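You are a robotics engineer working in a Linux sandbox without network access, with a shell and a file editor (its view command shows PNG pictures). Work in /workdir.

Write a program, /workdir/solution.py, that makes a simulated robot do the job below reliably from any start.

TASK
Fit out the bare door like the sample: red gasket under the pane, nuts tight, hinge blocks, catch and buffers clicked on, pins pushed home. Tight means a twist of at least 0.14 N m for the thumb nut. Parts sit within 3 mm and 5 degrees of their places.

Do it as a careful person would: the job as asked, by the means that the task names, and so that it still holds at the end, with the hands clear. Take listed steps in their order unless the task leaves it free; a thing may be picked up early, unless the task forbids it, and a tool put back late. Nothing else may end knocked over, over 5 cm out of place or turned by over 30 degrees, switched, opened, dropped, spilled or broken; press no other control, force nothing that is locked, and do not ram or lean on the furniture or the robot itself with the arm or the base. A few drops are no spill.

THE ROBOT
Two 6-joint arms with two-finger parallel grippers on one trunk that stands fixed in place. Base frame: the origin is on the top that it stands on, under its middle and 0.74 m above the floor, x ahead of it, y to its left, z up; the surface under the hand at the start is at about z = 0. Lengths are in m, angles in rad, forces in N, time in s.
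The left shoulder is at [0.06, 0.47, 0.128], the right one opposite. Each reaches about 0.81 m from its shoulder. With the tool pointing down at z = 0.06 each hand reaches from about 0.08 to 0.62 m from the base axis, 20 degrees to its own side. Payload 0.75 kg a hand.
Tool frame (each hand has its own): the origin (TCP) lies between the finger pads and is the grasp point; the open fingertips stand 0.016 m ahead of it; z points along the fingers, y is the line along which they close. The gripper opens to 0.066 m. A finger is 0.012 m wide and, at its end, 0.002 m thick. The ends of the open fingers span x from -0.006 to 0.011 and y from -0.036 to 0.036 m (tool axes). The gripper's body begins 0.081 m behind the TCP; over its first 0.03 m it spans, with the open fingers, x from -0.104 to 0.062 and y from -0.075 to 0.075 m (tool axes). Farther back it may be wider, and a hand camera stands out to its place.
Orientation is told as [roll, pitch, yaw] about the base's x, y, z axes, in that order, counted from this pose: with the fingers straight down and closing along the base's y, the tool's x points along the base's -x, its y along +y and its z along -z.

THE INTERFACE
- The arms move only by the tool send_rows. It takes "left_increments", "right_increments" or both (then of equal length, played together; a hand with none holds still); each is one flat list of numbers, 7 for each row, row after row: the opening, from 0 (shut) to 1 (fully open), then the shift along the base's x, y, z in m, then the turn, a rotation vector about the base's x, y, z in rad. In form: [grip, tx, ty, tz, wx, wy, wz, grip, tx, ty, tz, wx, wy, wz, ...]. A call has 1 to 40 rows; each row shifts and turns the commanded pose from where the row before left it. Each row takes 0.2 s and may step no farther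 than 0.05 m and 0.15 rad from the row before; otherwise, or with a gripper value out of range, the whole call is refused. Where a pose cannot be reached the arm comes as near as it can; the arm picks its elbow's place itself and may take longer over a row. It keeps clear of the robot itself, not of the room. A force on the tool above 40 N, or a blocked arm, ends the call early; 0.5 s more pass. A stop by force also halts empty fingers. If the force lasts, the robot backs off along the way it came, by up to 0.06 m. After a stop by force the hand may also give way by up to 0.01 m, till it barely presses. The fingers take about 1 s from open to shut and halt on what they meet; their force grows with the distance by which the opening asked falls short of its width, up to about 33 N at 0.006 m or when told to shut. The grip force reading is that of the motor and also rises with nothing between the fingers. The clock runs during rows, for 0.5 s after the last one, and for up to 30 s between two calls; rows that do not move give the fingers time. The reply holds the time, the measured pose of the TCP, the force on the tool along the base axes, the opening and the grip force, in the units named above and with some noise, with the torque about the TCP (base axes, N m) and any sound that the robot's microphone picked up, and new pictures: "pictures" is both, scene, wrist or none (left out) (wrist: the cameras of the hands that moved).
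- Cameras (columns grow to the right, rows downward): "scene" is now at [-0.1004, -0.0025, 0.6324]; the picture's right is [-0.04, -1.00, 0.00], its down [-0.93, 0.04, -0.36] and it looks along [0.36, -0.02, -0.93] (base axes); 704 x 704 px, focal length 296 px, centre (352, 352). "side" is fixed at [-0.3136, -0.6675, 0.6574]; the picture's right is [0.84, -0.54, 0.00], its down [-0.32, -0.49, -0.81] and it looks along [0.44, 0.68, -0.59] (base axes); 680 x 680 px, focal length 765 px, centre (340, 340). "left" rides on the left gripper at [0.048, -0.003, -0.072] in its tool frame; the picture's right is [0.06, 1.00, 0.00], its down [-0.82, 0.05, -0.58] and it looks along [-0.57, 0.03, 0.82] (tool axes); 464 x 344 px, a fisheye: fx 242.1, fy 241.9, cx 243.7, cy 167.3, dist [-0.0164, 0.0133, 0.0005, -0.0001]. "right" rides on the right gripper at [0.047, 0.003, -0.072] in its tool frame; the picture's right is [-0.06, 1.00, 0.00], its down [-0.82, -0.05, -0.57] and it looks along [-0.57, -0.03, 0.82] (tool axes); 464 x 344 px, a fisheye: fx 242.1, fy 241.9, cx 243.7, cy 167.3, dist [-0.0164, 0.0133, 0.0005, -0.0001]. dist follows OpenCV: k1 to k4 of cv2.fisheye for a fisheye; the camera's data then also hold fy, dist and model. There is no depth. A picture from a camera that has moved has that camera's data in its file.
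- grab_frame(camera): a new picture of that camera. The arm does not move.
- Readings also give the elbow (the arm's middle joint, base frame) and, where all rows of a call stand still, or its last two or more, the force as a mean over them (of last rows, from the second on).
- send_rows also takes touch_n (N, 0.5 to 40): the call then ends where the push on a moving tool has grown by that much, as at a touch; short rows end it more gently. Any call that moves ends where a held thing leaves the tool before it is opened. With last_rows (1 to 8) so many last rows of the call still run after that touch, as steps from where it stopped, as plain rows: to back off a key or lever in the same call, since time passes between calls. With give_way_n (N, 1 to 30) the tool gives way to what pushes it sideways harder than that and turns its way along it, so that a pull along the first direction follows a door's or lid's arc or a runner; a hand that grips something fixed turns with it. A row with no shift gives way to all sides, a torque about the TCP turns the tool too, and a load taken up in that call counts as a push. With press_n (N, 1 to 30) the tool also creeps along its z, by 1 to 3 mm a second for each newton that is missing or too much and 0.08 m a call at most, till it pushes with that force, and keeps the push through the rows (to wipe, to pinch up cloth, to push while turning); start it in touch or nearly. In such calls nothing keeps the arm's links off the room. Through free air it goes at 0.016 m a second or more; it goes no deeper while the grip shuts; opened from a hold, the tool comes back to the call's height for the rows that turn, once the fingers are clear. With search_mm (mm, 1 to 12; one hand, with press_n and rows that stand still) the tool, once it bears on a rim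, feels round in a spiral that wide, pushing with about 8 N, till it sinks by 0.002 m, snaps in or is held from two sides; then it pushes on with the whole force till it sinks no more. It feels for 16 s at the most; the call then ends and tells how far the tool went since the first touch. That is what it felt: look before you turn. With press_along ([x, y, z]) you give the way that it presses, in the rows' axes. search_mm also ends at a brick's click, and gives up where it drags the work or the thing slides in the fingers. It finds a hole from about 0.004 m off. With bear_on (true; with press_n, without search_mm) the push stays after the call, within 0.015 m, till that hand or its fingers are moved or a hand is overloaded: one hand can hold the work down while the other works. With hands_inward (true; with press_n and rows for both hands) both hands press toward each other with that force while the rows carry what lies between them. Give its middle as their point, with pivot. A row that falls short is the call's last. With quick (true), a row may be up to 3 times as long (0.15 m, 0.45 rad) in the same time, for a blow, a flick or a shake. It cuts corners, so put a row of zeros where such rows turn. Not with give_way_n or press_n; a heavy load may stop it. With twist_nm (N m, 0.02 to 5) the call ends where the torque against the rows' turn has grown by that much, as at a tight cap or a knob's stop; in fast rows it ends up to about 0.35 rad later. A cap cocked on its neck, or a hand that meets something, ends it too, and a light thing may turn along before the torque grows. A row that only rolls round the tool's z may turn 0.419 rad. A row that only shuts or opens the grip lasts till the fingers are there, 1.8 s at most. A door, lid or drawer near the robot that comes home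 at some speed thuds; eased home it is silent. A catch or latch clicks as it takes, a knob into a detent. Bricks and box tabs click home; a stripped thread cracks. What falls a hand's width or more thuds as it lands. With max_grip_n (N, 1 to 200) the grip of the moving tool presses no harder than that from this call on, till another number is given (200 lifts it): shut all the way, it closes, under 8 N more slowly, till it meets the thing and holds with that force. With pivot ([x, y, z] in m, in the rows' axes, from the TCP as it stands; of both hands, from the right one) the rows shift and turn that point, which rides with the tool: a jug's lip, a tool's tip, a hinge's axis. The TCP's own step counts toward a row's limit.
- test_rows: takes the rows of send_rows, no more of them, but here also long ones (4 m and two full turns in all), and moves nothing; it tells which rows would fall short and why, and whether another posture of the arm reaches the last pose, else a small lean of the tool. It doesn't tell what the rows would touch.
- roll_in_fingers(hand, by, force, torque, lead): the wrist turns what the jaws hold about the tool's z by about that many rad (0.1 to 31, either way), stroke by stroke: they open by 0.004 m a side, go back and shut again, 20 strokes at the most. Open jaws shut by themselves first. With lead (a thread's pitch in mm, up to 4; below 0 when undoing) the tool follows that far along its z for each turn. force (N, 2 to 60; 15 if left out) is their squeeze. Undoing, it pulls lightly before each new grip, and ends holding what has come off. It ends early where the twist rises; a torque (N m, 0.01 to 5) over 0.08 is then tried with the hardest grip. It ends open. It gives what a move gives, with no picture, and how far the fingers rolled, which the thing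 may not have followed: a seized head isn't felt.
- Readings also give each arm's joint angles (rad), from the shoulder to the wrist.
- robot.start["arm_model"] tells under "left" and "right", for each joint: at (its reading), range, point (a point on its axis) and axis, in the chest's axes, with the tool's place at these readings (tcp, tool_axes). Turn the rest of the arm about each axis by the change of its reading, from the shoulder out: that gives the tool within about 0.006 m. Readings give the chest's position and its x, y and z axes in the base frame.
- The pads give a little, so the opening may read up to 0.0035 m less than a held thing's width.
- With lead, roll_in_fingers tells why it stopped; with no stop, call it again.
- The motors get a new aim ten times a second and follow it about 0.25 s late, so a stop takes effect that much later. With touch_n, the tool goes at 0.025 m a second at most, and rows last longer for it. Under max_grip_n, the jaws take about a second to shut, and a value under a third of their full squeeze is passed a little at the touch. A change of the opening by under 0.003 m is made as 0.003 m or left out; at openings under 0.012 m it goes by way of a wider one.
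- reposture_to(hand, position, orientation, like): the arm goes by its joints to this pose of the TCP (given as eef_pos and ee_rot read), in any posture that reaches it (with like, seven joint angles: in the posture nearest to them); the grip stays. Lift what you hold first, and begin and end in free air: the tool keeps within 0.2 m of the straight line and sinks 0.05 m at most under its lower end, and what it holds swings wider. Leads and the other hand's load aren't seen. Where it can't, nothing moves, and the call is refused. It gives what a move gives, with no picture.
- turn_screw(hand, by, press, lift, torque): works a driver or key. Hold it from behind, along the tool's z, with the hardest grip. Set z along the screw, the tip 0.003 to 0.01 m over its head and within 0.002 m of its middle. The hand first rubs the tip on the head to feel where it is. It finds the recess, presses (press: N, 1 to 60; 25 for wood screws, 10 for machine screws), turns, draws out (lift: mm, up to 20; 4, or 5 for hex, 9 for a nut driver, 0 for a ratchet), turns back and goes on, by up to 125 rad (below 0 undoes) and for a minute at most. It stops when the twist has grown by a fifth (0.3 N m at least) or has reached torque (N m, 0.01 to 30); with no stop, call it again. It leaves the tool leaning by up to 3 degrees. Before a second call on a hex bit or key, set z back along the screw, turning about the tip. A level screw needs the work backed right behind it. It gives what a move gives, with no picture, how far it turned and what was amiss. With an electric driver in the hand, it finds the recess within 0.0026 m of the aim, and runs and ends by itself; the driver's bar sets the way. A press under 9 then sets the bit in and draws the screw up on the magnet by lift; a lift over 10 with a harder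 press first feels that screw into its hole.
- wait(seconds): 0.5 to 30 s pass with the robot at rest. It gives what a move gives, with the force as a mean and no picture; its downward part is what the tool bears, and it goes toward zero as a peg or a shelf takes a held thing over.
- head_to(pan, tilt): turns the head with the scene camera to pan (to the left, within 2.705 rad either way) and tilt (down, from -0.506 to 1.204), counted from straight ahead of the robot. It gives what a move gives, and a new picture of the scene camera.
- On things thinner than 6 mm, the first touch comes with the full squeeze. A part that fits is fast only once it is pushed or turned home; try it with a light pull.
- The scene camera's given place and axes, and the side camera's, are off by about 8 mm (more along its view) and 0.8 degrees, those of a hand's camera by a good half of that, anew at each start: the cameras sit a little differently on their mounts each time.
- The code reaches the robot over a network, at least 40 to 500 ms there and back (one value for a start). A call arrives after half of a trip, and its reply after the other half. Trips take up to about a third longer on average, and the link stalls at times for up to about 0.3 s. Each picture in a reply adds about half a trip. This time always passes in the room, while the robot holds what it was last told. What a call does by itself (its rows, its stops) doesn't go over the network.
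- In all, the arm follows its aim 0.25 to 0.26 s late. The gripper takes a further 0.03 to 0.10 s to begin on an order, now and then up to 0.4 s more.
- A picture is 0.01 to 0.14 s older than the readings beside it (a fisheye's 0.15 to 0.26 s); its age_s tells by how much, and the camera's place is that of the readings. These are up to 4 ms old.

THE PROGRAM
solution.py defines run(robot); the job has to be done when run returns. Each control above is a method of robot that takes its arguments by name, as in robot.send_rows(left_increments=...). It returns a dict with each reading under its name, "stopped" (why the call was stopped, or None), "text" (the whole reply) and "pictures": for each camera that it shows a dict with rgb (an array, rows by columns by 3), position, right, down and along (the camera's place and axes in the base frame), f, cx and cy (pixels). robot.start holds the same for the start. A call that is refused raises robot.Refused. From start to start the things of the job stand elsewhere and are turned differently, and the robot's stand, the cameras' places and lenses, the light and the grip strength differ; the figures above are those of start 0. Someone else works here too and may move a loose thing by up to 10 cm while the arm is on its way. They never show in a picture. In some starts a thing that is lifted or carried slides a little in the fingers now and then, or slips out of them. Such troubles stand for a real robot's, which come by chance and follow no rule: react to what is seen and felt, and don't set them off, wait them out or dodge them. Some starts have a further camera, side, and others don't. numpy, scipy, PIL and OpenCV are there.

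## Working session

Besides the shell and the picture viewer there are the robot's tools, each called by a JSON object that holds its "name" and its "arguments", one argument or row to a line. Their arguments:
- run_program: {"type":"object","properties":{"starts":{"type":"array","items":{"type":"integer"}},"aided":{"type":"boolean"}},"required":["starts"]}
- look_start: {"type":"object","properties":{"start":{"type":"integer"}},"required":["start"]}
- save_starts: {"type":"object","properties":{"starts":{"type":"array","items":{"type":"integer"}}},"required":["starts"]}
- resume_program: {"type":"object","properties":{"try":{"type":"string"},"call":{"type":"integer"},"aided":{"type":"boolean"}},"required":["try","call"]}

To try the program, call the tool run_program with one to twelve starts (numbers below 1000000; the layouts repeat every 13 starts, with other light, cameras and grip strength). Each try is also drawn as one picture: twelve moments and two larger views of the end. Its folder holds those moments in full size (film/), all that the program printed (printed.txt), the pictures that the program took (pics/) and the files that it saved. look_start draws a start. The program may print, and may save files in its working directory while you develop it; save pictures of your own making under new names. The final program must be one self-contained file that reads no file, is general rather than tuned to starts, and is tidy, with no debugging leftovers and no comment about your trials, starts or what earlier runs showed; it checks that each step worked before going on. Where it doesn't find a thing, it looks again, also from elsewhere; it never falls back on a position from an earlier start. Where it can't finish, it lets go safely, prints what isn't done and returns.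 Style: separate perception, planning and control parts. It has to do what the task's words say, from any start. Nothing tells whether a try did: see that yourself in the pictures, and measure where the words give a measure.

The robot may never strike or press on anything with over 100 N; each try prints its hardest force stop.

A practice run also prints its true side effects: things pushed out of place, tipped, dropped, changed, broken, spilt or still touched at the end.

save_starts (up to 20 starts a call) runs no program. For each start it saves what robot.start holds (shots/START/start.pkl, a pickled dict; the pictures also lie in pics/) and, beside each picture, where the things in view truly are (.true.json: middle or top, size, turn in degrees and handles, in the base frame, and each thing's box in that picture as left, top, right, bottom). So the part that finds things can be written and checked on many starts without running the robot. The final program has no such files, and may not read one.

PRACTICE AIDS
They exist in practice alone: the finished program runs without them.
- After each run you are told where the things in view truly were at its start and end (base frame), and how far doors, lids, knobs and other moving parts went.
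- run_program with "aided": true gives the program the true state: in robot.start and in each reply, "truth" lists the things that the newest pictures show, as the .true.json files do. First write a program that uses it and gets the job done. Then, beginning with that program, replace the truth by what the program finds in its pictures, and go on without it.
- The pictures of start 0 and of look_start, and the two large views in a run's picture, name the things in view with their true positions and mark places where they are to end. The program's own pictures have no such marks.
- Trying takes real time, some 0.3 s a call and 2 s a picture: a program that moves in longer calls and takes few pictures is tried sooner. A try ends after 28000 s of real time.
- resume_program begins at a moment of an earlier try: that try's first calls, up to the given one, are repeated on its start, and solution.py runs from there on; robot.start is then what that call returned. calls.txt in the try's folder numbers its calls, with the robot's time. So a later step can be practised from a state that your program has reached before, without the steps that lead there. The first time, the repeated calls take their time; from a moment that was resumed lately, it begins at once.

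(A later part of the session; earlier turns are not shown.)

{"name": "run_program", "arguments": {
  "starts": [41,42,43,44,45,46,47,48,49,50,51,53],
  "aided": true
}}

```text
start 41: the program ran to its end; ended at 774 s after 494 calls; force stops 0; side effects: none; picture: runs/017_start41/film.png
truly, at the start (base frame, m): bare housing door middle [0.177, 0.019, 0.016], turned -71.0 degrees; window gasket middle [0.174, 0.273, 0.018], turned -97.0 degrees; laser window pane middle [0.257, 0.262, 0.019], turned -97.0 degrees; glazing bar middle [0.005, 0.163, 0.004], turned -100.0 degrees; glazing bar middle [0.092, 0.256, 0.004], turned -95.0 degrees; hinge pin middle [0.291, -0.256, 0.02], turned 118.0 degrees; hinge pin middle [0.332, -0.25, 0.02], turned 106.0 degrees; thumb nut middle [0.03, -0.164, 0.007], turned -88.0 degrees; thumb nut middle [0.003, -0.247, 0.007], turned -105.0 degrees; thumb nut middle [0.06, -0.219, 0.007], turned -75.0 degrees; thumb nut middle [-0.013, -0.293, 0.007], turned -64.0 degrees; hinge block middle [0.202, -0.168, 0.016], turned -113.0 degrees; hinge block middle [0.216, -0.302, 0.016], turned -86.0 degrees; magnetic catch middle [0.169, -0.273, 0.009], turned -75.0 degrees; rubber buffer middle [0.018, -0.079, 0.009], turned -99.0 degrees; rubber buffer middle [0.122, -0.178, 0.009], turned -109.0 degrees
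truly, at the end (base frame, m): bare housing door middle [0.18, -0.01, 0.016], turned -90.0 degrees; window gasket middle [0.181, -0.01, 0.004], turned -90.0 degrees; laser window pane middle [0.181, -0.01, 0.009], turned -90.0 degrees; glazing bar middle [0.212, -0.01, 0.016], turned -90.0 degrees; glazing bar middle [0.15, -0.01, 0.016], turned -90.0 degrees; hinge pin middle [0.233, -0.109, 0.026], turned -1.0 degrees; hinge pin middle [0.232, 0.088, 0.026], turned -180.0 degrees; thumb nut middle [0.03, -0.164, 0.007], turned -88.0 degrees; thumb nut middle [0.003, -0.247, 0.007], turned -105.0 degrees; thumb nut middle [0.06, -0.219, 0.007], turned -75.0 degrees; thumb nut middle [-0.013, -0.293, 0.007], turned -64.0 degrees; hinge block middle [0.232, 0.088, 0.018], turned -90.0 degrees; hinge block middle [0.233, -0.108, 0.018], turned -90.0 degrees; magnetic catch middle [0.169, -0.273, 0.009], turned -75.0 degrees; rubber buffer middle [0.018, -0.079, 0.009], turned -99.0 degrees; rubber buffer middle [0.122, -0.178, 0.009], turned -109.0 degrees
The gasket at (0, 0) mm on the door: the left hand was stopped: stopped in row 2 (left hand): the held thing left the tool; the commanded pose is now the measured one.
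The gasket at (0, 0) mm on the door: it does not lie in its place.

start 42: the program ran to its end; ended at 592 s after 350 calls; force stops 0; side effects: none; picture: runs/017_start42/film.png
truly, at the start (base frame, m): bare housing door middle [0.185, 0.094, 0.016], turned -100.0 degrees; window gasket middle [0.264, 0.327, 0.018], turned -85.0 degrees; laser window pane middle [0.347, 0.334, 0.019], turned -85.0 degrees; glazing bar middle [0.012, 0.209, 0.004], turned -78.0 degrees; glazing bar middle [0.094, 0.311, 0.004], turned -113.0 degrees; hinge pin middle [0.355, -0.178, 0.02], turned 89.0 degrees; hinge pin middle [0.394, -0.192, 0.02], turned 77.0 degrees; thumb nut middle [-0.01, -0.096, 0.007], turned -108.0 degrees; thumb nut middle [0.047, -0.098, 0.007], turned -75.0 degrees; thumb nut middle [0.028, -0.145, 0.007], turned -57.0 degrees; thumb nut middle [0.059, -0.224, 0.007], turned -106.0 degrees; hinge block middle [0.261, -0.12, 0.016], turned -86.0 degrees; hinge block middle [0.102, -0.114, 0.016], turned -78.0 degrees; magnetic catch middle [0.153, -0.221, 0.009], turned -93.0 degrees; rubber buffer middle [0.139, -0.09, 0.009], turned -57.0 degrees; rubber buffer middle [0.082, -0.181, 0.009], turned -92.0 degrees
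truly, at the end (base frame, m): bare housing door middle [0.19, 0.088, 0.016], turned -101.0 degrees; window gasket middle [0.19, 0.088, 0.004], turned -101.0 degrees; laser window pane middle [0.19, 0.089, 0.009], turned -101.0 degrees; glazing bar middle [0.159, 0.094, 0.016], turned -101.0 degrees; glazing bar middle [0.22, 0.083, 0.016], turned -101.0 degrees; hinge pin middle [0.26, 0.176, 0.026], turned -10.0 degrees; hinge pin middle [0.223, -0.019, 0.026], turned -11.0 degrees; thumb nut middle [-0.01, -0.096, 0.007], turned -108.0 degrees; thumb nut middle [0.047, -0.098, 0.007], turned -75.0 degrees; thumb nut middle [0.028, -0.145, 0.007], turned -57.0 degrees; thumb nut middle [0.059, -0.224, 0.007], turned -106.0 degrees; hinge block middle [0.223, -0.018, 0.018], turned -101.0 degrees; hinge block middle [0.26, 0.175, 0.018], turned 80.0 degrees; magnetic catch middle [0.153, -0.221, 0.009], turned -93.0 degrees; rubber buffer middle [0.139, -0.09, 0.009], turned -57.0 degrees; rubber buffer middle [0.082, -0.181, 0.009], turned -92.0 degrees

start 43: the program ran to its end; ended at 684 s after 347 calls; force stops 0; side effects: none; picture: runs/017_start43/film.png
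truly, at the start (base frame, m): bare housing door middle [0.151, 0.055, 0.016], turned -98.0 degrees; window gasket middle [0.231, 0.344, 0.018], turned -115.0 degrees; laser window pane middle [0.307, 0.308, 0.019], turned -115.0 degrees; glazing bar middle [0.014, 0.3, 0.004], turned -120.0 degrees; glazing bar middle [0.092, 0.283, 0.004], turned -99.0 degrees; hinge pin middle [0.335, -0.18, 0.02], turned 64.0 degrees; hinge pin middle [0.364, -0.209, 0.02], turned 52.0 degrees; thumb nut middle [0.007, -0.105, 0.007], turned -89.0 degrees; thumb nut middle [0.053, -0.116, 0.007], turned -79.0 degrees; thumb nut middle [-0.002, -0.158, 0.007], turned -116.0 degrees; thumb nut middle [-0.007, -0.321, 0.007], turned -84.0 degrees; hinge block middle [0.293, -0.094, 0.016], turned -91.0 degrees; hinge block middle [0.191, -0.191, 0.016], turned -103.0 degrees; magnetic catch middle [0.149, -0.247, 0.009], turned -112.0 degrees; rubber buffer middle [0.033, -0.067, 0.009], turned -82.0 degrees; rubber buffer middle [0.076, -0.221, 0.009], turned -125.0 degrees
truly, at the end (base frame, m): bare housing door middle [0.152, 0.071, 0.016], turned -92.0 degrees; window gasket middle [0.153, 0.07, 0.004], turned 88.0 degrees; laser window pane middle [0.152, 0.071, 0.009], turned -92.0 degrees; glazing bar middle [0.122, 0.071, 0.016], turned -92.0 degrees; glazing bar middle [0.183, 0.069, 0.016], turned -92.0 degrees; hinge pin middle [0.208, 0.167, 0.026], turned 178.0 degrees; hinge pin middle [0.2, -0.03, 0.026], turned 177.0 degrees; thumb nut middle [0.007, -0.105, 0.007], turned -89.0 degrees; thumb nut middle [0.053, -0.116, 0.007], turned -79.0 degrees; thumb nut middle [-0.002, -0.158, 0.007], turned -116.0 degrees; thumb nut middle [-0.007, -0.321, 0.007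], turned -84.0 degrees; hinge block middle [0.2, -0.029, 0.018], turned -92.0 degrees; hinge block middle [0.208, 0.167, 0.018], turned 88.0 degrees; magnetic catch middle [0.149, -0.247, 0.009], turned -112.0 degrees; rubber buffer middle [0.033, -0.067, 0.009], turned -82.0 degrees; rubber buffer middle [0.076, -0.221, 0.009], turned -125.0 degrees

start 44: the program ran to its end; ended at 593 s after 332 calls; force stops 0; side effects: none; picture: runs/017_start44/film.png
truly, at the start (base frame, m): bare housing door middle [0.158, -0.026, 0.016], turned -102.0 degrees; window gasket middle [0.163, 0.233, 0.018], turned -89.0 degrees; laser window pane middle [0.247, 0.234, 0.019], turned -89.0 degrees; glazing bar middle [-0.01, 0.268, 0.004], turned -103.0 degrees; glazing bar middle [0.066, 0.194, 0.004], turned -116.0 degrees; hinge pin middle [0.239, -0.252, 0.02], turned 99.0 degrees; hinge pin middle [0.279, -0.259, 0.02], turned 87.0 degrees; thumb nut middle [0.027, -0.113, 0.007], turned -99.0 degrees; thumb nut middle [0.01, -0.215, 0.007], turned -74.0 degrees; thumb nut middle [0.046, -0.283, 0.007], turned -98.0 degrees; thumb nut middle [0.044, -0.34, 0.007], turned -54.0 degrees; hinge block middle [0.137, -0.194, 0.016], turned -62.0 degrees; hinge block middle [0.185, -0.303, 0.016], turned -100.0 degrees; magnetic catch middle [0.149, -0.367, 0.009], turned -80.0 degrees; rubber buffer middle [0.052, -0.194, 0.009], turned -73.0 degrees; rubber buffer middle [0.039, -0.149, 0.009], turned -84.0 degrees
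truly, at the end (base frame, m): bare housing door middle [0.156, -0.053, 0.016], turned -111.0 degrees; window gasket middle [0.156, -0.053, 0.004], turned -111.0 degrees; laser window pane middle [0.156, -0.054, 0.009], turned -111.0 degrees; glazing bar middle [0.128, -0.042, 0.016], turned -111.0 degrees; glazing bar middle [0.185, -0.064, 0.016], turned -111.0 degrees; hinge pin middle [0.24, 0.02, 0.026], turned 159.0 degrees; hinge pin middle [0.169, -0.165, 0.026], turned -21.0 degrees; thumb nut middle [0.027, -0.113, 0.007], turned -99.0 degrees; thumb nut middle [0.01, -0.215, 0.007], turned -74.0 degrees; thumb nut middle [0.046, -0.283, 0.007], turned -98.0 degrees; thumb nut middle [0.044, -0.34, 0.007], turned -54.0 degrees; hinge block middle [0.17, -0.164, 0.018], turned -111.0 degrees; hinge block middle [0.24, 0.019, 0.018], turned -111.0 degrees; magnetic catch middle [0.149, -0.367, 0.009], turned -80.0 degrees; rubber buffer middle [0.052, -0.194, 0.009], turned -73.0 degrees; rubber buffer middle [0.039, -0.149, 0.009], turned -84.0 degrees

start 45: the program ran to its end; ended at 614 s after 375 calls; force stops 0; side effects: none; picture: runs/017_start45/film.png
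truly, at the start (base frame, m): bare housing door middle [0.199, 0.06, 0.016], turned -112.0 degrees; window gasket middle [0.289, 0.321, 0.018], turned -97.0 degrees; laser window pane middle [0.373, 0.311, 0.019], turned -97.0 degrees; glazing bar middle [0.007, 0.197, 0.004], turned -94.0 degrees; glazing bar middle [0.154, 0.271, 0.004], turned -101.0 degrees; hinge pin middle [0.349, -0.175, 0.02], turned 87.0 degrees; hinge pin middle [0.387, -0.191, 0.02], turned 75.0 degrees; thumb nut middle [-0.018, -0.175, 0.007], turned -96.0 degrees; thumb nut middle [0.052, -0.199, 0.007], turned -105.0 degrees; thumb nut middle [0.042, -0.257, 0.007], turned -116.0 degrees; thumb nut middle [-0.003, -0.351, 0.007], turned -76.0 degrees; hinge block middle [0.27, -0.173, 0.016], turned -120.0 degrees; hinge block middle [0.149, -0.12, 0.016], turned -125.0 degrees; magnetic catch middle [0.144, -0.255, 0.009], turned -77.0 degrees; rubber buffer middle [0.161, -0.181, 0.009], turned -102.0 degrees; rubber buffer middle [0.207, -0.184, 0.009], turned -120.0 degrees
truly, at the end (base frame, m): bare housing door middle [0.192, 0.042, 0.016], turned -117.0 degrees; window gasket middle [0.192, 0.041, 0.004], turned -117.0 degrees; laser window pane middle [0.192, 0.042, 0.009], turned -117.0 degrees; glazing bar middle [0.165, 0.056, 0.016], turned -117.0 degrees; glazing bar middle [0.22, 0.027, 0.016], turned -117.0 degrees; hinge pin middle [0.284, 0.106, 0.026], turned -27.0 degrees; hinge pin middle [0.193, -0.07, 0.026], turned -28.0 degrees; thumb nut middle [-0.018, -0.175, 0.007], turned -96.0 degrees; thumb nut middle [0.052, -0.199, 0.007], turned -105.0 degrees; thumb nut middle [0.042, -0.257, 0.007], turned -116.0 degrees; thumb nut middle [-0.003, -0.351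, 0.007], turned -76.0 degrees; hinge block middle [0.283, 0.105, 0.018], turned 62.0 degrees; hinge block middle [0.193, -0.069, 0.018], turned -118.0 degrees; magnetic catch middle [0.144, -0.255, 0.009], turned -77.0 degrees; rubber buffer middle [0.161, -0.181, 0.009], turned -102.0 degrees; rubber buffer middle [0.207, -0.184, 0.009], turned -120.0 degrees

start 46: the program ran to its end; ended at 690 s after 458 calls; force stops 0; side effects: door pin is still touched; picture: runs/017_start46/film.png
truly, at the start (base frame, m): bare housing door middle [0.217, 0.053, 0.016], turned -79.0 degrees; window gasket middle [0.211, 0.304, 0.018], turned -79.0 degrees; laser window pane middle [0.293, 0.32, 0.019], turned -79.0 degrees; glazing bar middle [0.005, 0.224, 0.004], turned -88.0 degrees; glazing bar middle [0.046, 0.191, 0.004], turned -92.0 degrees; hinge pin middle [0.284, -0.216, 0.02], turned 107.0 degrees; hinge pin middle [0.325, -0.218, 0.02], turned 95.0 degrees; thumb nut middle [0.02, -0.096, 0.007], turned -90.0 degrees; thumb nut middle [0.061, -0.215, 0.007], turned -86.0 degrees; thumb nut middle [-0.017, -0.194, 0.007], turned -90.0 degrees; thumb nut middle [0.057, -0.268, 0.007], turned -93.0 degrees; hinge block middle [0.171, -0.15, 0.016], turned -99.0 degrees; hinge block middle [0.134, -0.157, 0.016], turned -99.0 degrees; magnetic catch middle [0.203, -0.335, 0.009], turned -111.0 degrees; rubber buffer middle [0.058, -0.15, 0.009], turned -94.0 degrees; rubber buffer middle [0.139, -0.246, 0.009], turned -118.0 degrees
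truly, at the end (base frame, m): bare housing door middle [0.206, 0.107, 0.016], turned -63.0 degrees; window gasket middle [0.206, 0.107, 0.004], turned -63.0 degrees; laser window pane middle [0.207, 0.107, 0.009], turned -63.0 degrees; glazing bar middle [0.179, 0.092, 0.016], turned -63.0 degrees; glazing bar middle [0.234, 0.121, 0.016], turned -63.0 degrees; hinge pin middle [0.207, 0.219, 0.026], turned -153.0 degrees; hinge pin middle [0.32, -0.223, 0.091], turned 10.0 degrees; thumb nut middle [0.02, -0.096, 0.007], turned -90.0 degrees; thumb nut middle [0.061, -0.215, 0.007], turned -86.0 degrees; thumb nut middle [-0.017, -0.194, 0.007], turned -90.0 degrees; thumb nut middle [0.057, -0.268, 0.007], turned -93.0 degrees; hinge block middle [0.297, 0.043, 0.018], turned -63.0 degrees; hinge block middle [0.208, 0.218, 0.018], turned -63.0 degrees; magnetic catch middle [0.203, -0.335, 0.009], turned -111.0 degrees; rubber buffer middle [0.058, -0.15, 0.009], turned -94.0 degrees; rubber buffer middle [0.139, -0.246, 0.009], turned -118.0 degrees
The gasket at (0, 0) mm on the door: the left hand was stopped: stopped in row 6 (left hand): the held thing left the tool; the commanded pose is now the measured one.
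The gasket at (0, 0) mm on the door: the gasket has left the hand.
The gasket at (0, 0) mm on the door: the gasket is not where it was seen.
The hinge pin at (80, 52) mm on the door: the right hand cannot get there.
The hinge pin at (80, 52) mm on the door: the right hand cannot get there.
The hinge pin at (80, 52) mm on the door: the right hand cannot get there.
The hinge pin at (80, 52) mm on the door: the right hand cannot get there.
The hinge pin at (80, 52) mm on the door: the right hand cannot get there.
The hinge pin at (80, 52) mm on the door: the right hand cannot get there.
The hinge pin at (80, 52) mm on the door: the right hand cannot get there.
The hinge pin at (80, 52) mm on the door: the right hand cannot get there.
The hinge pin at (80, 52) mm on the door: the right hand cannot get there.
The hinge pin at (80, 52) mm on the door: the right hand cannot get there.

start 47: the program ran to its end; ended at 654 s after 405 calls; force stops 0; side effects: none; picture: runs/017_start47/film.png
truly, at the start (base frame, m): bare housing door middle [0.201, 0.033, 0.016], turned -122.0 degrees; window gasket middle [0.194, 0.303, 0.018], turned -108.0 degrees; laser window pane middle [0.273, 0.277, 0.019], turned -108.0 degrees; glazing bar middle [0.01, 0.211, 0.004], turned -107.0 degrees; glazing bar middle [0.077, 0.305, 0.004], turned -102.0 degrees; hinge pin middle [0.258, -0.259, 0.02], turned 86.0 degrees; hinge pin middle [0.296, -0.276, 0.02], turned 74.0 degrees; thumb nut middle [0.022, -0.103, 0.007], turned -103.0 degrees; thumb nut middle [0.119, -0.151, 0.007], turned -70.0 degrees; thumb nut middle [0.033, -0.255, 0.007], turned -81.0 degrees; thumb nut middle [0.016, -0.294, 0.007], turned -91.0 degrees; hinge block middle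 [0.153, -0.22, 0.016], turned -57.0 degrees; hinge block middle [0.171, -0.275, 0.016], turned -67.0 degrees; magnetic catch middle [0.183, -0.348, 0.009], turned -64.0 degrees; rubber buffer middle [0.192, -0.171, 0.009], turned -74.0 degrees; rubber buffer middle [-0.017, -0.18, 0.009], turned -113.0 degrees
truly, at the end (base frame, m): bare housing door middle [0.175, -0.022, 0.016], turned -133.0 degrees; window gasket middle [0.174, -0.022, 0.004], turned -133.0 degrees; laser window pane middle [0.175, -0.023, 0.009], turned -133.0 degrees; glazing bar middle [0.197, -0.043, 0.016], turned -133.0 degrees; glazing bar middle [0.153, -0.001, 0.016], turned -133.0 degrees; hinge pin middle [0.145, -0.13, 0.026], turned -43.0 degrees; hinge pin middle [0.28, 0.014, 0.026], turned 137.0 degrees; thumb nut middle [0.022, -0.103, 0.007], turned -103.0 degrees; thumb nut middle [0.117, -0.153, 0.007], turned -66.0 degrees; thumb nut middle [0.033, -0.255, 0.007], turned -81.0 degrees; thumb nut middle [0.016, -0.294, 0.007], turned -91.0 degrees; hinge block middle [0.145, -0.129, 0.018], turned -133.0 degrees; hinge block middle [0.279, 0.014, 0.018], turned 47.0 degrees; magnetic catch middle [0.183, -0.348, 0.009], turned -64.0 degrees; rubber buffer middle [0.192, -0.171, 0.009], turned -74.0 degrees; rubber buffer middle [-0.017, -0.18, 0.009], turned -113.0 degrees

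start 48: the program ran to its end; ended at 1171 s after 666 calls; force stops 0; side effects: none; picture: runs/017_start48/film.png
truly, at the start (base frame, m): bare housing door middle [0.194, 0.028, 0.016], turned -82.0 degrees; window gasket middle [0.218, 0.357, 0.018], turned -97.0 degrees; laser window pane middle [0.302, 0.347, 0.019], turned -97.0 degrees; glazing bar middle [-0.017, 0.337, 0.004], turned -96.0 degrees; glazing bar middle [0.068, 0.259, 0.004], turned -60.0 degrees; hinge pin middle [0.277, -0.197, 0.02], turned 89.0 degrees; hinge pin middle [0.315, -0.211, 0.02], turned 77.0 degrees; thumb nut middle [0.043, -0.085, 0.007], turned -72.0 degrees; thumb nut middle [0.029, -0.158, 0.007], turned -73.0 degrees; thumb nut middle [0.008, -0.213, 0.007], turned -117.0 degrees; thumb nut middle [0.032, -0.255, 0.007], turned -84.0 degrees; hinge block middle [0.147, -0.147, 0.016], turned -105.0 degrees; hinge block middle [0.173, -0.195, 0.016], turned -98.0 degrees; magnetic catch middle [0.263, -0.339, 0.009], turned -59.0 degrees; rubber buffer middle [-0.005, -0.091, 0.009], turned -122.0 degrees; rubber buffer middle [0.091, -0.156, 0.009], turned -101.0 degrees
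truly, at the end (base frame, m): bare housing door middle [0.194, 0.036, 0.016], turned -81.0 degrees; window gasket middle [0.194, 0.035, 0.004], turned -81.0 degrees; laser window pane middle [0.193, 0.036, 0.009], turned -81.0 degrees; glazing bar middle [0.224, 0.04, 0.016], turned -81.0 degrees; glazing bar middle [0.162, 0.031, 0.016], turned -81.0 degrees; hinge pin middle [0.229, 0.142, 0.026], turned -171.0 degrees; hinge pin middle [0.257, -0.028, 0.025], turned 174.0 degrees; thumb nut middle [0.043, -0.085, 0.007], turned -72.0 degrees; thumb nut middle [0.029, -0.158, 0.007], turned -73.0 degrees; thumb nut middle [0.008, -0.213, 0.007], turned -117.0 degrees; thumb nut middle [0.032, -0.255, 0.007], turned -84.0 degrees; hinge block middle [0.229, 0.141, 0.018], turned -81.0 degrees; hinge block middle [0.261, -0.052, 0.018], turned -80.0 degrees; magnetic catch middle [0.263, -0.339, 0.009], turned -59.0 degrees; rubber buffer middle [-0.005, -0.091, 0.009], turned -122.0 degrees; rubber buffer middle [0.091, -0.156, 0.009], turned -101.0 degrees
The gasket at (0, 0) mm on the door: the left hand was stopped: stopped in row 21 (left hand): the held thing left the tool; the commanded pose is now the measured one.
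The glazing bar at (0, -31) mm on the door: the left hand was stopped: stopped in row 6 (left hand): the held thing left the tool; the commanded pose is now the measured one.
The glazing bar at (0, -31) mm on the door: the glazing bar has left the hand.
The hinge pin at (80, 52) mm on the door: it does not go home.
The hinge pin at (80, 52) mm on the door: it does not go home.
The hinge pin at (80, 52) mm on the door: it does not go home.
The hinge pin at (80, 52) mm on the door: it does not go home.
The hinge pin at (80, 52) mm on the door: it does not go home.
The hinge pin at (80, 52) mm on the door: it does not go home.
The hinge pin at (80, 52) mm on the door: it does not go home.
The hinge pin at (80, 52) mm on the door: it does not go home.
The hinge pin at (80, 52) mm on the door: it does not go home.
The hinge pin at (80, 52) mm on the door: it does not go home.

start 49: the program ran to its end; ended at 573 s after 347 calls; force stops 0; side effects: none; picture: runs/017_start49/film.png
truly, at the start (base frame, m): bare housing door middle [0.184, 0.044, 0.016], turned -115.0 degrees; window gasket middle [0.205, 0.355, 0.018], turned -83.0 degrees; laser window pane middle [0.288, 0.366, 0.019], turned -83.0 degrees; glazing bar middle [-0.008, 0.319, 0.004], turned -92.0 degrees; glazing bar middle [0.083, 0.285, 0.004], turned -50.0 degrees; hinge pin middle [0.246, -0.182, 0.02], turned 123.0 degrees; hinge pin middle [0.286, -0.173, 0.02], turned 111.0 degrees; thumb nut middle [0.038, -0.145, 0.007], turned -95.0 degrees; thumb nut middle [0.006, -0.191, 0.007], turned -92.0 degrees; thumb nut middle [0.055, -0.247, 0.007], turned -55.0 degrees; thumb nut middle [0.029, -0.291, 0.007], turned -106.0 degrees; hinge block middle [0.177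, -0.163, 0.016], turned -85.0 degrees; hinge block middle [0.163, -0.227, 0.016], turned -112.0 degrees; magnetic catch middle [0.275, -0.313, 0.009], turned -65.0 degrees; rubber buffer middle [-0.004, -0.121, 0.009], turned -57.0 degrees; rubber buffer middle [0.116, -0.158, 0.009], turned -114.0 degrees
truly, at the end (base frame, m): bare housing door middle [0.18, 0.028, 0.016], turned -118.0 degrees; window gasket middle [0.179, 0.029, 0.004], turned -118.0 degrees; laser window pane middle [0.18, 0.028, 0.009], turned -117.0 degrees; glazing bar middle [0.207, 0.014, 0.016], turned -117.0 degrees; glazing bar middle [0.152, 0.043, 0.016], turned -118.0 degrees; hinge pin middle [0.271, 0.092, 0.026], turned 152.0 degrees; hinge pin middle [0.18, -0.083, 0.026], turned -28.0 degrees; thumb nut middle [0.038, -0.145, 0.007], turned -95.0 degrees; thumb nut middle [0.006, -0.191, 0.007], turned -92.0 degrees; thumb nut middle [0.055, -0.247, 0.007], turned -55.0 degrees; thumb nut middle [0.029, -0.291, 0.007], turned -106.0 degrees; hinge block middle [0.18, -0.083, 0.018], turned -118.0 degrees; hinge block middle [0.271, 0.091, 0.018], turned 63.0 degrees; magnetic catch middle [0.275, -0.313, 0.009], turned -65.0 degrees; rubber buffer middle [-0.004, -0.121, 0.009], turned -57.0 degrees; rubber buffer middle [0.116, -0.158, 0.009], turned -114.0 degrees

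start 50: the program ran to its end; ended at 904 s after 502 calls; force stops 0; side effects: door is still touched; door pin is still touched; picture: runs/017_start50/film.png
truly, at the start (base frame, m): bare housing door middle [0.166, 0.041, 0.016], turned -73.0 degrees; window gasket middle [0.195, 0.307, 0.018], turned -61.0 degrees; laser window pane middle [0.269, 0.348, 0.019], turned -61.0 degrees; glazing bar middle [-0.008, 0.219, 0.004], turned -86.0 degrees; glazing bar middle [0.051, 0.32, 0.004], turned -106.0 degrees; hinge pin middle [0.247, -0.197, 0.02], turned 106.0 degrees; hinge pin middle [0.288, -0.2, 0.02], turned 94.0 degrees; thumb nut middle [-0.016, -0.152, 0.007], turned -109.0 degrees; thumb nut middle [0.049, -0.13, 0.007], turned -111.0 degrees; thumb nut middle [0.027, -0.219, 0.007], turned -93.0 degrees; thumb nut middle [-0.012, -0.25, 0.007], turned -73.0 degrees; hinge block middle [0.132, -0.176, 0.016], turned -104.0 degrees; hinge block middle [0.185, -0.136, 0.016], turned -116.0 degrees; magnetic catch middle [0.036, -0.313, 0.009], turned -65.0 degrees; rubber buffer middle [0.177, -0.2, 0.009], turned -124.0 degrees; rubber buffer middle [0.078, -0.186, 0.009], turned -74.0 degrees
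truly, at the end (base frame, m): bare housing door middle [0.246, -0.568, 0.064], turned 175.0 degrees; window gasket middle [0.242, -0.567, 0.052], turned 175.0 degrees; laser window pane middle [0.244, -0.568, 0.057], turned 176.0 degrees; glazing bar middle [0.25, -0.538, 0.066], turned 175.0 degrees; glazing bar middle [0.243, -0.599, 0.061], turned 175.0 degrees; hinge pin middle [0.336, -0.629, 0.035], turned -166.0 degrees; hinge pin middle [0.28, -0.199, 0.091], turned -169.0 degrees; thumb nut middle [-0.016, -0.152, 0.007], turned -109.0 degrees; thumb nut middle [0.049, -0.13, 0.007], turned -111.0 degrees; thumb nut middle [0.027, -0.219, 0.007], turned -93.0 degrees; thumb nut middle [-0.012, -0.25, 0.007], turned -73.0 degrees; hinge block middle [0.332, -0.628, 0.028], turned 176.0 degrees; hinge block middle [0.149, -0.613, 0.097], turned 176.0 degrees; magnetic catch middle [0.036, -0.313, 0.009], turned -65.0 degrees; rubber buffer middle [0.177, -0.2, 0.009], turned -124.0 degrees; rubber buffer middle [0.078, -0.186, 0.009], turned -74.0 degrees
The gasket at (0, 0) mm on the door: the left hand was stopped: stopped in row 1 (left hand): the held thing left the tool; the commanded pose is now the measured one.
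The gasket at (0, 0) mm on the door: the gasket has left the hand.
The gasket at (0, 0) mm on the door: the gasket is not where it was seen.
The gasket at (0, 0) mm on the door: the left hand was stopped: stopped in row 2 (left hand): the held thing left the tool; the commanded pose is now the measured one.
The hinge pin at (80, 52) mm on the door: it does not go in.
The hinge pin at (80, 52) mm on the door: the door is not to be found.
The hinge pin at (80, 52) mm on the door: the right hand cannot get there.
The hinge pin at (80, 52) mm on the door: the right hand cannot get there.
The hinge pin at (80, 52) mm on the door: the right hand cannot get there.
The hinge pin at (80, 52) mm on the door: the right hand cannot get there.
The hinge pin at (80, 52) mm on the door: the right hand cannot get there.
The hinge pin at (80, 52) mm on the door: the right hand cannot get there.
The hinge pin at (80, 52) mm on the door: the right hand cannot get there.
The hinge pin at (80, 52) mm on the door: the right hand cannot get there.

start 51: the program ran to its end; ended at 598 s after 312 calls; force stops 0; side effects: none; picture: runs/017_start51/film.png
truly, at the start (base frame, m): bare housing door middle [0.198, 0.048, 0.016], turned -94.0 degrees; window gasket middle [0.261, 0.327, 0.018], turned -67.0 degrees; laser window pane middle [0.339, 0.36, 0.019], turned -67.0 degrees; glazing bar middle [0.127, 0.271, 0.004], turned -88.0 degrees; glazing bar middle [0.057, 0.183, 0.004], turned -72.0 degrees; hinge pin middle [0.234, -0.193, 0.02], turned 134.0 degrees; hinge pin middle [0.272, -0.176, 0.02], turned 122.0 degrees; thumb nut middle [0.081, -0.096, 0.007], turned -68.0 degrees; thumb nut middle [0.026, -0.106, 0.007], turned -104.0 degrees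; thumb nut middle [0.036, -0.185, 0.007], turned -86.0 degrees; thumb nut middle [0.049, -0.336, 0.007], turned -88.0 degrees; hinge block middle [0.152, -0.194, 0.016], turned -103.0 degrees; hinge block middle [0.151, -0.24, 0.016], turned -102.0 degrees; magnetic catch middle [0.132, -0.361, 0.009], turned -71.0 degrees; rubber buffer middle [0.062, -0.058, 0.009], turned -107.0 degrees; rubber buffer middle [-0.006, -0.155, 0.009], turned -62.0 degrees
truly, at the end (base frame, m): bare housing door middle [0.195, 0.043, 0.016], turned -95.0 degrees; window gasket middle [0.195, 0.043, 0.004], turned -95.0 degrees; laser window pane middle [0.195, 0.043, 0.009], turned -95.0 degrees; glazing bar middle [0.225, 0.04, 0.016], turned -95.0 degrees; glazing bar middle [0.164, 0.045, 0.016], turned -95.0 degrees; hinge pin middle [0.238, -0.061, 0.026], turned -6.0 degrees; hinge pin middle [0.256, 0.136, 0.026], turned 174.0 degrees; thumb nut middle [0.081, -0.096, 0.007], turned -68.0 degrees; thumb nut middle [0.026, -0.106, 0.007], turned -104.0 degrees; thumb nut middle [0.036, -0.185, 0.007], turned -86.0 degrees; thumb nut middle [0.049, -0.336, 0.007], turned -88.0 degrees; hinge block middle [0.256, 0.135, 0.018], turned -96.0 degrees; hinge block middle [0.238, -0.06, 0.018], turned -95.0 degrees; magnetic catch middle [0.132, -0.361, 0.009], turned -71.0 degrees; rubber buffer middle [0.062, -0.058, 0.009], turned -107.0 degrees; rubber buffer middle [-0.006, -0.155, 0.009], turned -62.0 degrees

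start 53: the program ran to its end; ended at 559 s after 366 calls; force stops 0; side effects: door pin is still touched; picture: runs/017_start53/film.png
truly, at the start (base frame, m): bare housing door middle [0.194, 0.075, 0.016], turned -111.0 degrees; window gasket middle [0.233, 0.345, 0.018], turned -91.0 degrees; laser window pane middle [0.317, 0.343, 0.019], turned -91.0 degrees; glazing bar middle [0.01, 0.279, 0.004], turned -107.0 degrees; glazing bar middle [0.124, 0.333, 0.004], turned -63.0 degrees; hinge pin middle [0.248, -0.2, 0.02], turned 70.0 degrees; hinge pin middle [0.28, -0.226, 0.02], turned 58.0 degrees; thumb nut middle [0.047, -0.167, 0.007], turned -96.0 degrees; thumb nut middle [0.049, -0.08, 0.007], turned -113.0 degrees; thumb nut middle [0.041, -0.209, 0.007], turned -115.0 degrees; thumb nut middle [0.028, -0.311, 0.007], turned -110.0 degrees; hinge block middle [0.236, -0.096, 0.016], turned -83.0 degrees; hinge block middle [0.153, -0.207, 0.016], turned -87.0 degrees; magnetic catch middle [0.149, -0.34, 0.009], turned -97.0 degrees; rubber buffer middle [0.105, -0.095, 0.009], turned -55.0 degrees; rubber buffer middle [0.092, -0.222, 0.009], turned -83.0 degrees
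truly, at the end (base frame, m): bare housing door middle [0.199, 0.089, 0.016], turned -105.0 degrees; window gasket middle [0.198, 0.088, 0.004], turned -105.0 degrees; laser window pane middle [0.199, 0.088, 0.009], turned -105.0 degrees; glazing bar middle [0.229, 0.081, 0.016], turned -105.0 degrees; glazing bar middle [0.169, 0.096, 0.016], turned -105.0 degrees; hinge pin middle [0.241, -0.218, 0.088], turned 151.0 degrees; hinge pin middle [0.275, 0.171, 0.026], turned -15.0 degrees; thumb nut middle [0.047, -0.167, 0.007], turned -96.0 degrees; thumb nut middle [0.049, -0.08, 0.007], turned -113.0 degrees; thumb nut middle [0.041, -0.209, 0.007], turned -115.0 degrees; thumb nut middle [0.028, -0.311, 0.007], turned -110.0 degrees; hinge block middle [0.223, -0.019, 0.018], turned -105.0 degrees; hinge block middle [0.275, 0.17, 0.018], turned 75.0 degrees; magnetic catch middle [0.149, -0.34, 0.009], turned -97.0 degrees; rubber buffer middle [0.105, -0.095, 0.009], turned -55.0 degrees; rubber buffer middle [0.092, -0.222, 0.009], turned -83.0 degrees
The hinge pin at (80, 52) mm on the door: the right hand cannot get there.
The hinge pin at (80, 52) mm on the door: the right hand cannot get there.
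The hinge pin at (80, 52) mm on the door: the right hand cannot get there.
The hinge pin at (80, 52) mm on the door: the right hand cannot get there.
The hinge pin at (80, 52) mm on the door: the right hand cannot get there.
The hinge pin at (80, 52) mm on the door: the right hand cannot get there.
The hinge pin at (80, 52) mm on the door: the right hand cannot get there.
The hinge pin at (80, 52) mm on the door: the right hand cannot get there.
The hinge pin at (80, 52) mm on the door: the right hand cannot get there.
The hinge pin at (80, 52) mm on the door: the right hand cannot get there.
```

```bash
cd /workdir; for s in 42 44 48; do echo "=== $s"; awk '/PLACE.*hinge pin at \(-?80/{f=1} f' runs/017_start$s/notes.txt | grep "pin at\|lack\|went\|pin short\|SEATED\|TROUBLE\|REJ\|behind\|PLACE" | cut -c1-110 | sed 's/^\[\([0-9]*\) [0-9]*s\] */\1 /' | head -62; done
```

```text
=== 42
220 PLACE left hinge pin at (-80, 52) mm on the door
225 pin at -2.0 [-1.2  0.3 -1.5  9.4 10.2 -1.7] F [-0.8  0.7  1.6]
226 pin at -1.0 [-1.1 -0.3  1.0  4.3 10.9  2.4] F [ 2.6 -4.8 -1.6]
227 pin at 3.0 [  4.0   0.4  -0.6   6.6 -12.4   6.1] F [-0.4  0.2  1.8]
228 pin at 4.0 [  4.5   0.1  -0.1   6.7 -15.0  -7.9] F [ 3.8 -6.0 -4.9]
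230 lack [11.1 -0.2 -0.4  1.1 -9.2 15.8] F [ 2.2 -6.4 -5.2]
230 door went 0.7
232 lack [ 4.7  0.3 -0.2 -6.2  1.4  1.4] F [ 0.5 -4.2 -5.4]
232 door went 1.7
234 lack [ 1.2  0.1 -0.1  3.6  1.7  6.1] F [ 1.6 -5.6 -4.0]
234 door went 0.3
236 lack [-0.1  0.1 -0.2  0.2 -5.4  2.8] F [ 1.2 -6.9 -4.0]
236 door went 0.0
236 pin short [-18.9  -0.1   0.3]
240 SEATED shortfall 18.0
242 lack [ 21.7  -0.8 -17.1  -0.5   1.8  -9.4] F [-0.6 -0.1  1.4]
244 behind [ 0.0 -0.5  0.7 -1.9  0.2  0.5] F [-0.4  0.9  1.0]
246 lack [20.6  0.8 -2.7  7.0 -4.6  1.8] F [ 1.7 -5.1 -1.5]
246 door went 0.7
248 lack [ 14.6  -0.1  -1.8  -0.1 -11.4   3.0] F [ 2.3 -4.7 -0.7]
248 door went -0.3
250 lack [11.0 -0.3 -2.2  6.0 -7.4  6.4] F [ 1.2 -7.6  0.9]
250 door went 0.2
252 lack [ 4.7 -0.2 -2.1  6.9 -9.6  3.0] F [ 0.9 -8.1  1.4]
252 door went -0.9
254 lack [ 4.9 -0.1 -1.8  6.9 -9.9  2.4] F [-0.4 -8.5 13.5]
254 door went 0.3
256 lack [  4.6  -0.2  -1.6   5.7 -10.1   7.2] F [ -1.8 -10.0  14.3]
256 door went -0.1
258 lack [  4.6  -0.1  -1.6   3.6 -10.1   5.6] F [ -1.3 -13.9  14.6]
258 door went 0.2
260 lack [ 2.8 -0.1 -1.7 -0.5  2.0 23.7] F [  1.0 -15.5   9.3]
260 door went 4.5
264 SEATED shortfall 0.0
275 PLACE right hinge pin at (8, 0) mm on the door
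296 PLACE left hinge pin at (80, 52) mm on the door
301 pin at -2.0 [-0.4  0.5  0.6  1.8  6.6 -1.0] F [-0.1  2.5  1.3]
302 pin at -1.0 [-0.2  0.1  0.6  3.9  6.8  1.1] F [-0.3  1.9  0.8]
303 pin at 3.0 [  1.8  -0.2  -1.2   1.8  -0.6 -10.8] F [-0.7  4.8  0.3]
304 pin at 4.0 [ 3.5  0.2 -0.6  0.1 -7.2  4.3] F [ 0.2 -0.5 -5.0]
306 lack [ 9.0  0.0  0.5 -0.2  0.9 -7.0] F [-1.6  6.0 -0.5]
306 door went 0.4
308 lack [ 3.0 -0.1  0.7  1.1 -7.2 -2.6] F [-2.1  7.5 -0.8]
308 door went -0.1
310 lack [-0.6 -0.3  0.9  0.2  1.1  7.1] F [-0.4  4.3 -1.2]
310 door went 0.7
310 pin short [-18.4   0.4  -0.9]
314 SEATED shortfall 18.0
316 lack [ 23.2  -0.4 -17.5  -1.0  -6.8  -2.7] F [ 0.3 -0.2  1.8]
318 behind [ 0.9 -3.2  2.3 -8.2 -2.8 -4.9] F [-1.4  4.2  0.4]
320 lack [19.0 -2.2 -3.0 -7.8  3.7 -5.3] F [-2.0  5.0 -0.6]
320 door went 0.0
322 lack [ 18.4  -2.3  -2.0   0.7 -12.0  -7.4] F [-2.5 14.2  7.0]
322 door went 0.1
324 lack [ 13.7  -2.8  -2.1   3.5  -0.9 -32.5] F [-2.8 15.9 10.3]
324 door went 1.4
326 lack [  9.8  -3.3  -2.1  -3.1   0.8 -22.7] F [-1.6 18.8 12.6]
326 door went 1.4
328 lack [ 14.4  -3.4  -2.0  -6.3   2.6 -36.4] F [-2.7 20.9 14.8]
328 door went 10.6
332 SEATED shortfall 13.0
334 lack [ 17.4   0.1 -18.8  -1.3  -4.0  -3.9] F [ 0.4 -1.4  1.7]
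=== 44
190 PLACE left hinge pin at (-80, 52) mm on the door
195 pin at -2.0 [-0.9  0.3 -0.5  1.5  7.3 -1.4] F [ 2.3 -6.1 -2.8]
196 pin at -1.0 [-0.8  0.1 -0.3  1.5  7.3 -1.4] F [ 1.2 -4.9 -1.3]
197 pin at 3.0 [ 1.7 -0.5  0.3 -5.4 -5.6  9.5] F [-0.7 -4.2 -0.5]
198 pin at 4.0 [  2.7  -0.1  -0.0  -3.6 -11.6  -4.5] F [ 0.4 -3.8 -0.1]
200 lack [ 9.0  0.2  0.4 -0.9  7.1  7.3] F [ 3.3 -8.6 -3.4]
200 door went 0.6
202 lack [ 1.0  0.2  0.3 -0.9 -2.0  1.9] F [ 3.1 -8.9 -4.0]
202 door went 0.1
202 pin short [-20.0  -0.2  -0.3]
206 SEATED shortfall 19.5
208 lack [ 24.6  -1.2 -16.9   0.5   7.6  -2.2] F [-0.7 -0.8  2.1]
210 behind [-0.6 -0.2 -0.2  3.8  2.8  5.5] F [ 1.1 -1.8  2.4]
212 lack [20.4 -1.0  1.6 -4.4 -1.0  3.9] F [ 2.3 -7.8 -1.6]
212 door went -0.4
214 lack [11.8 -0.0 -1.1  0.7 -1.2 -3.3] F [ 2.7 -6.7 -0.8]
214 door went -0.0
216 lack [ 5.0  1.5 -1.6  0.9 -2.2 -0.2] F [ 1.1 -5.7 -1.5]
216 door went 0.3
218 lack [ 1.8  0.2 -1.4  2.9 -6.4  1.8] F [ 1.5 -8.4 -0.4]
218 door went 0.4
220 lack [ 1.1  0.3 -1.4  3.9 -4.6 -2.5] F [-0.4 -3.7  4.7]
220 door went -0.0
222 lack [ 0.6  0.1 -1.3  2.9 -4.6  1.5] F [-0.8 -1.9  5.2]
222 door went -0.3
226 SEATED shortfall 1.5
228 lack [  6.0  -0.5 -15.1  -3.2   8.3   0.8] F [-1.1  2.1  0.5]
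230 behind [-0.6 -1.1  1.1 -0.8  2.9 -7.4] F [-0.9 -0.8  2.1]
232 lack [ 2.2 -0.6 -0.4 -1.1 -0.7  0.3] F [ 2.5 -7.3 -0.9]
232 door went -0.1
234 lack [ 0.4  0.0 -0.1 -1.0 -0.9  0.3] F [ 1.2 -7.4  0.2]
234 door went 0.2
238 SEATED shortfall -0.5
248 PLACE right hinge pin at (80, 52) mm on the door
253 pin at -2.0 [-0.6 -0.2 -0.9 -0.9  5.1  5.1] F [ 0.4  0.9 -0.2]
254 pin at -1.0 [-1.0 -0.5 -0.3 -1.0  7.0  3.1] F [ 1.5  2.5 -3.4]
255 pin at 3.0 [ -0.1  -0.8   0.1   5.3   4.0 -12.9] F [ 1.9  4.9 -0.8]
256 pin at 4.0 [  3.4  -1.2   0.8   3.9 -15.9   5.4] F [ 0.1  3.0  1.0]
258 lack [ 18.6  -1.2  -3.8  -2.0  -6.6 -47.0] F [ 1.4 10.9 -1.3]
258 door went 8.1
258 pin short [-37.6  -0.4   3.9]
263 pin at -2.0 [-1.9 -0.6  0.7  3.9 18.8  1.6] F [ 1.5  5.9 -1.0]
264 pin at -1.0 [-0.4  0.9 -0.9  9.3  8.0  5.7] F [-0.5 -0.8  0.5]
265 pin at 3.0 [ 1.4 -0.7 -0.6  2.6  1.6 -0.2] F [ 1.9  5.9 -5.0]
266 pin at 4.0 [ 3.8 -1.4  2.1  2.9 -8.5 -3.0] F [ 0.1  5.2 -3.1]
268 lack [ 17.8  -1.4  -3.4  -2.6 -15.2 -33.2] F [ 0.7  9.6 -0.4]
268 door went 5.1
268 pin short [-36.9   0.3   3.6]
272 pin at -2.0 [-0.9 -0.5 -1.2 -9.2  8.8 -4.5] F [ 0.2  0.7  0.9]
273 pin at -1.0 [-0.8  0.2  0.3 -8.6 13.9  6.4] F [ 1.8  4.0 -1.4]
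274 pin at 3.0 [ 1.2  0.3  0.1 -6.3  5.9  1.4] F [ 1.3 -0.4  1.6]
275 pin at 4.0 [  3.2  -0.7   0.1  -6.7 -10.3  -9.5] F [ 0.1  0.5  0.7]
277 lack [ 17.3   0.0  -3.2   3.8 -12.3 -36.4] F [ 1.7  9.1 -1.9]
277 door went 6.5
277 pin short [-36.3  -1.2   3.4]
281 pin at -2.0 [-1.0  0.5 -1.3 -0.6 11.3  4.8] F [-0.4  0.0  2.0]
282 pin at -1.0 [-0.9 -0.5  1.3 -3.6 14.0 -7.2] F [ 1.1  4.0 -2.4]
283 pin at 3.0 [ 3.3  0.3 -1.7 -2.9 -8.9  4.9] F [-1.2  0.4  0.8]
284 pin at 4.0 [  4.2  -0.4  -1.1  -4.7 -16.1  -5.1] F [ 0.5  5.8 -7.0]
286 lack [ 15.1  -0.2   1.0   2.9  -2.7 -20.4] F [ 2.2  7.5 -6.8]
286 door went 6.0
286 pin short [-34.1  -0.4  -1.0]
=== 48
230 PLACE left hinge pin at (-80, 52) mm on the door
235 pin at -2.0 [-0.4 -0.0 -0.5 -1.3  0.6 -1.0] F [ 0.8 -2.1 -1.3]
236 pin at -1.0 [-0.6  0.1 -0.5 -3.5  2.8 10.0] F [ 1.7 -4.2 -2.5]
237 pin at 3.0 [ 0.8 -0.1  0.7 -1.1 -3.5 -7.9] F [ 2.0 -5.7 -4.4]
238 pin at 4.0 [  6.4   0.0  -1.1   1.5 -30.3  -0.5] F [-1.5  0.0  2.0]
240 lack [10.9 -0.1  0.5  0.6 -4.8 20.8] F [ 1.9 -7.8 -4.5]
240 door went 2.7
242 lack [  8.3   0.2   0.7   2.7   2.0  11.5] F [ 2.4 -8.5 -5.7]
242 door went 4.7
242 pin short [-27.3   0.2  -0.7]
246 pin at -2.0 [-2.4  0.9 -0.8  3.7 11.1 -1.0] F [-0.5  0.4  1.2]
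247 pin at -1.0 [-1.5  1.1 -0.3  2.7  8.2 -1.0] F [ 1.2 -3.2 -4.5]
248 pin at 3.0 [-0.0  1.8  0.2 -8.3 -3.8  1.3] F [ 0.6 -5.4 -1.4]
249 pin at 4.0 [  4.0   1.8   1.0 -11.0 -24.8  -5.6] F [-0.9 -3.3  0.2]
251 lack [18.3 -1.0 -3.0 11.0 -8.3 40.5] F [  0.2 -10.6  -2.2]
251 door went 7.9
251 pin short [-37.3   2.3   3.2]
255 pin at -2.0 [-0.8  0.2 -1.2  4.8  9.6 -1.4] F [ 0.6  0.3  1.9]
256 pin at -1.0 [-0.0  0.1  1.2  4.7  9.5 -1.3] F [ 2.4 -5.1 -0.8]
257 pin at 3.0 [ 3.1  0.5 -1.1  2.2 -9.5 -1.1] F [-0.9  1.4  1.6]
258 pin at 4.0 [  4.9   0.8  -0.4   1.3 -18.5  -2.9] F [ 1.8 -3.9 -5.2]
260 lack [ 10.0   0.2  -0.2   4.1 -16.5  -0.8] F [ 2.3 -7.3 -3.7]
260 door went -0.4
262 lack [ 3.1  0.2  0.6 -4.4  3.4  4.4] F [ 1.9 -6.2 -3.3]
262 door went 1.9
264 lack [ 1.3  0.2  0.6 -0.6 -3.6 -2.9] F [ 3.9 -6.9 -4.1]
264 door went 0.4
266 lack [ 0.6  0.0  1.0 -3.6  8.2 10.0] F [ 1.9 -5.4 -5.9]
266 door went 2.1
266 pin short [-19.6   0.2  -1.1]
270 SEATED shortfall 18.5
272 lack [ 23.2   0.2 -16.5  -3.7  -1.7   0.5] F [-0.2 -0.5  1.9]
274 behind [ 1.9 -0.5  1.1 -8.0  2.9  3.5] F [ 0.3  0.7  1.3]
276 lack [19.3 -0.3 -2.3  3.9 -6.9  1.2] F [ 2.6 -6.0 -1.9]
276 door went -0.9
278 lack [ 13.2  -0.4  -1.9  -1.4 -15.2   5.2] F [ 1.4 -7.6  0.2]
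278 door went -0.8
280 lack [ 6.2 -0.2 -2.2  1.3 -2.3  2.1] F [ 2.0 -7.9  0.4]
280 door went 0.9
282 lack [ 2.2 -0.2 -2.5 -0.6 -7.5 -2.0] F [ 1.8 -8.1  1.5]
282 door went -0.4
284 lack [ 2.3  0.1  0.7  0.2 -8.5  0.2] F [-1.2 -4.8 10.2]
284 door went -0.2
286 lack [ 0.7  0.2  0.3 -2.2  5.3 -1.6] F [ 2.1 -9.5  0.7]
286 door went 1.6
290 SEATED shortfall -0.5
300 PLACE right hinge pin at (80, 52) mm on the door
305 pin at -2.0 [-0.8 -0.6 -0.2 -5.9  4.6 -8.7] F [ 1.2  2.6 -3.7]
306 pin at -1.0 [-0.9  0.3 -0.1 -4.9  6.3  7.3] F [ 0.6  3.5 -1.6]
307 pin at 3.0 [ 1.6 -0.4 -1.4 -7.0 -7.5 -2.8] F [-1.2 -1.2 -0.7]
308 pin at 4.0 [  3.4  -1.5  -1.1  -8.1 -18.5  -4.9] F [ 1.4  8.7 -5.0]
310 lack [ 16.3   0.6   0.2  -1.6  -0.9 -51.3] F [ 1.0  9.7 -3.0]
310 door went 4.0
310 pin short [-35.2  -2.0  -0.2]
314 pin at -2.0 [-0.3 -0.7 -0.1 -2.7  0.2 -3.1] F [ 2.2  2.6 -2.2]
315 pin at -1.0 [-2.0  0.6 -0.4  2.4  9.1  1.9] F [ 2.2  5.6 -1.6]
316 pin at 3.0 [  2.1  -1.2   0.1  -4.7 -10.8  -3.2] F [ 0.0  1.9  0.5]
317 pin at 4.0 [  4.2  -0.4   0.2   1.2 -20.9  -0.2] F [ 0.5  2.2  2.3]
319 lack [ 9.0 -0.2 -0.4  0.6 -6.9 -5.2] F [ 3.3  9.8 -3.4]
319 door went -0.2
321 lack [  7.9   0.0  -0.4  -2.9  -3.2 -28.7] F [ 2.5 10.6 -2.9]
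321 door went 4.7
```

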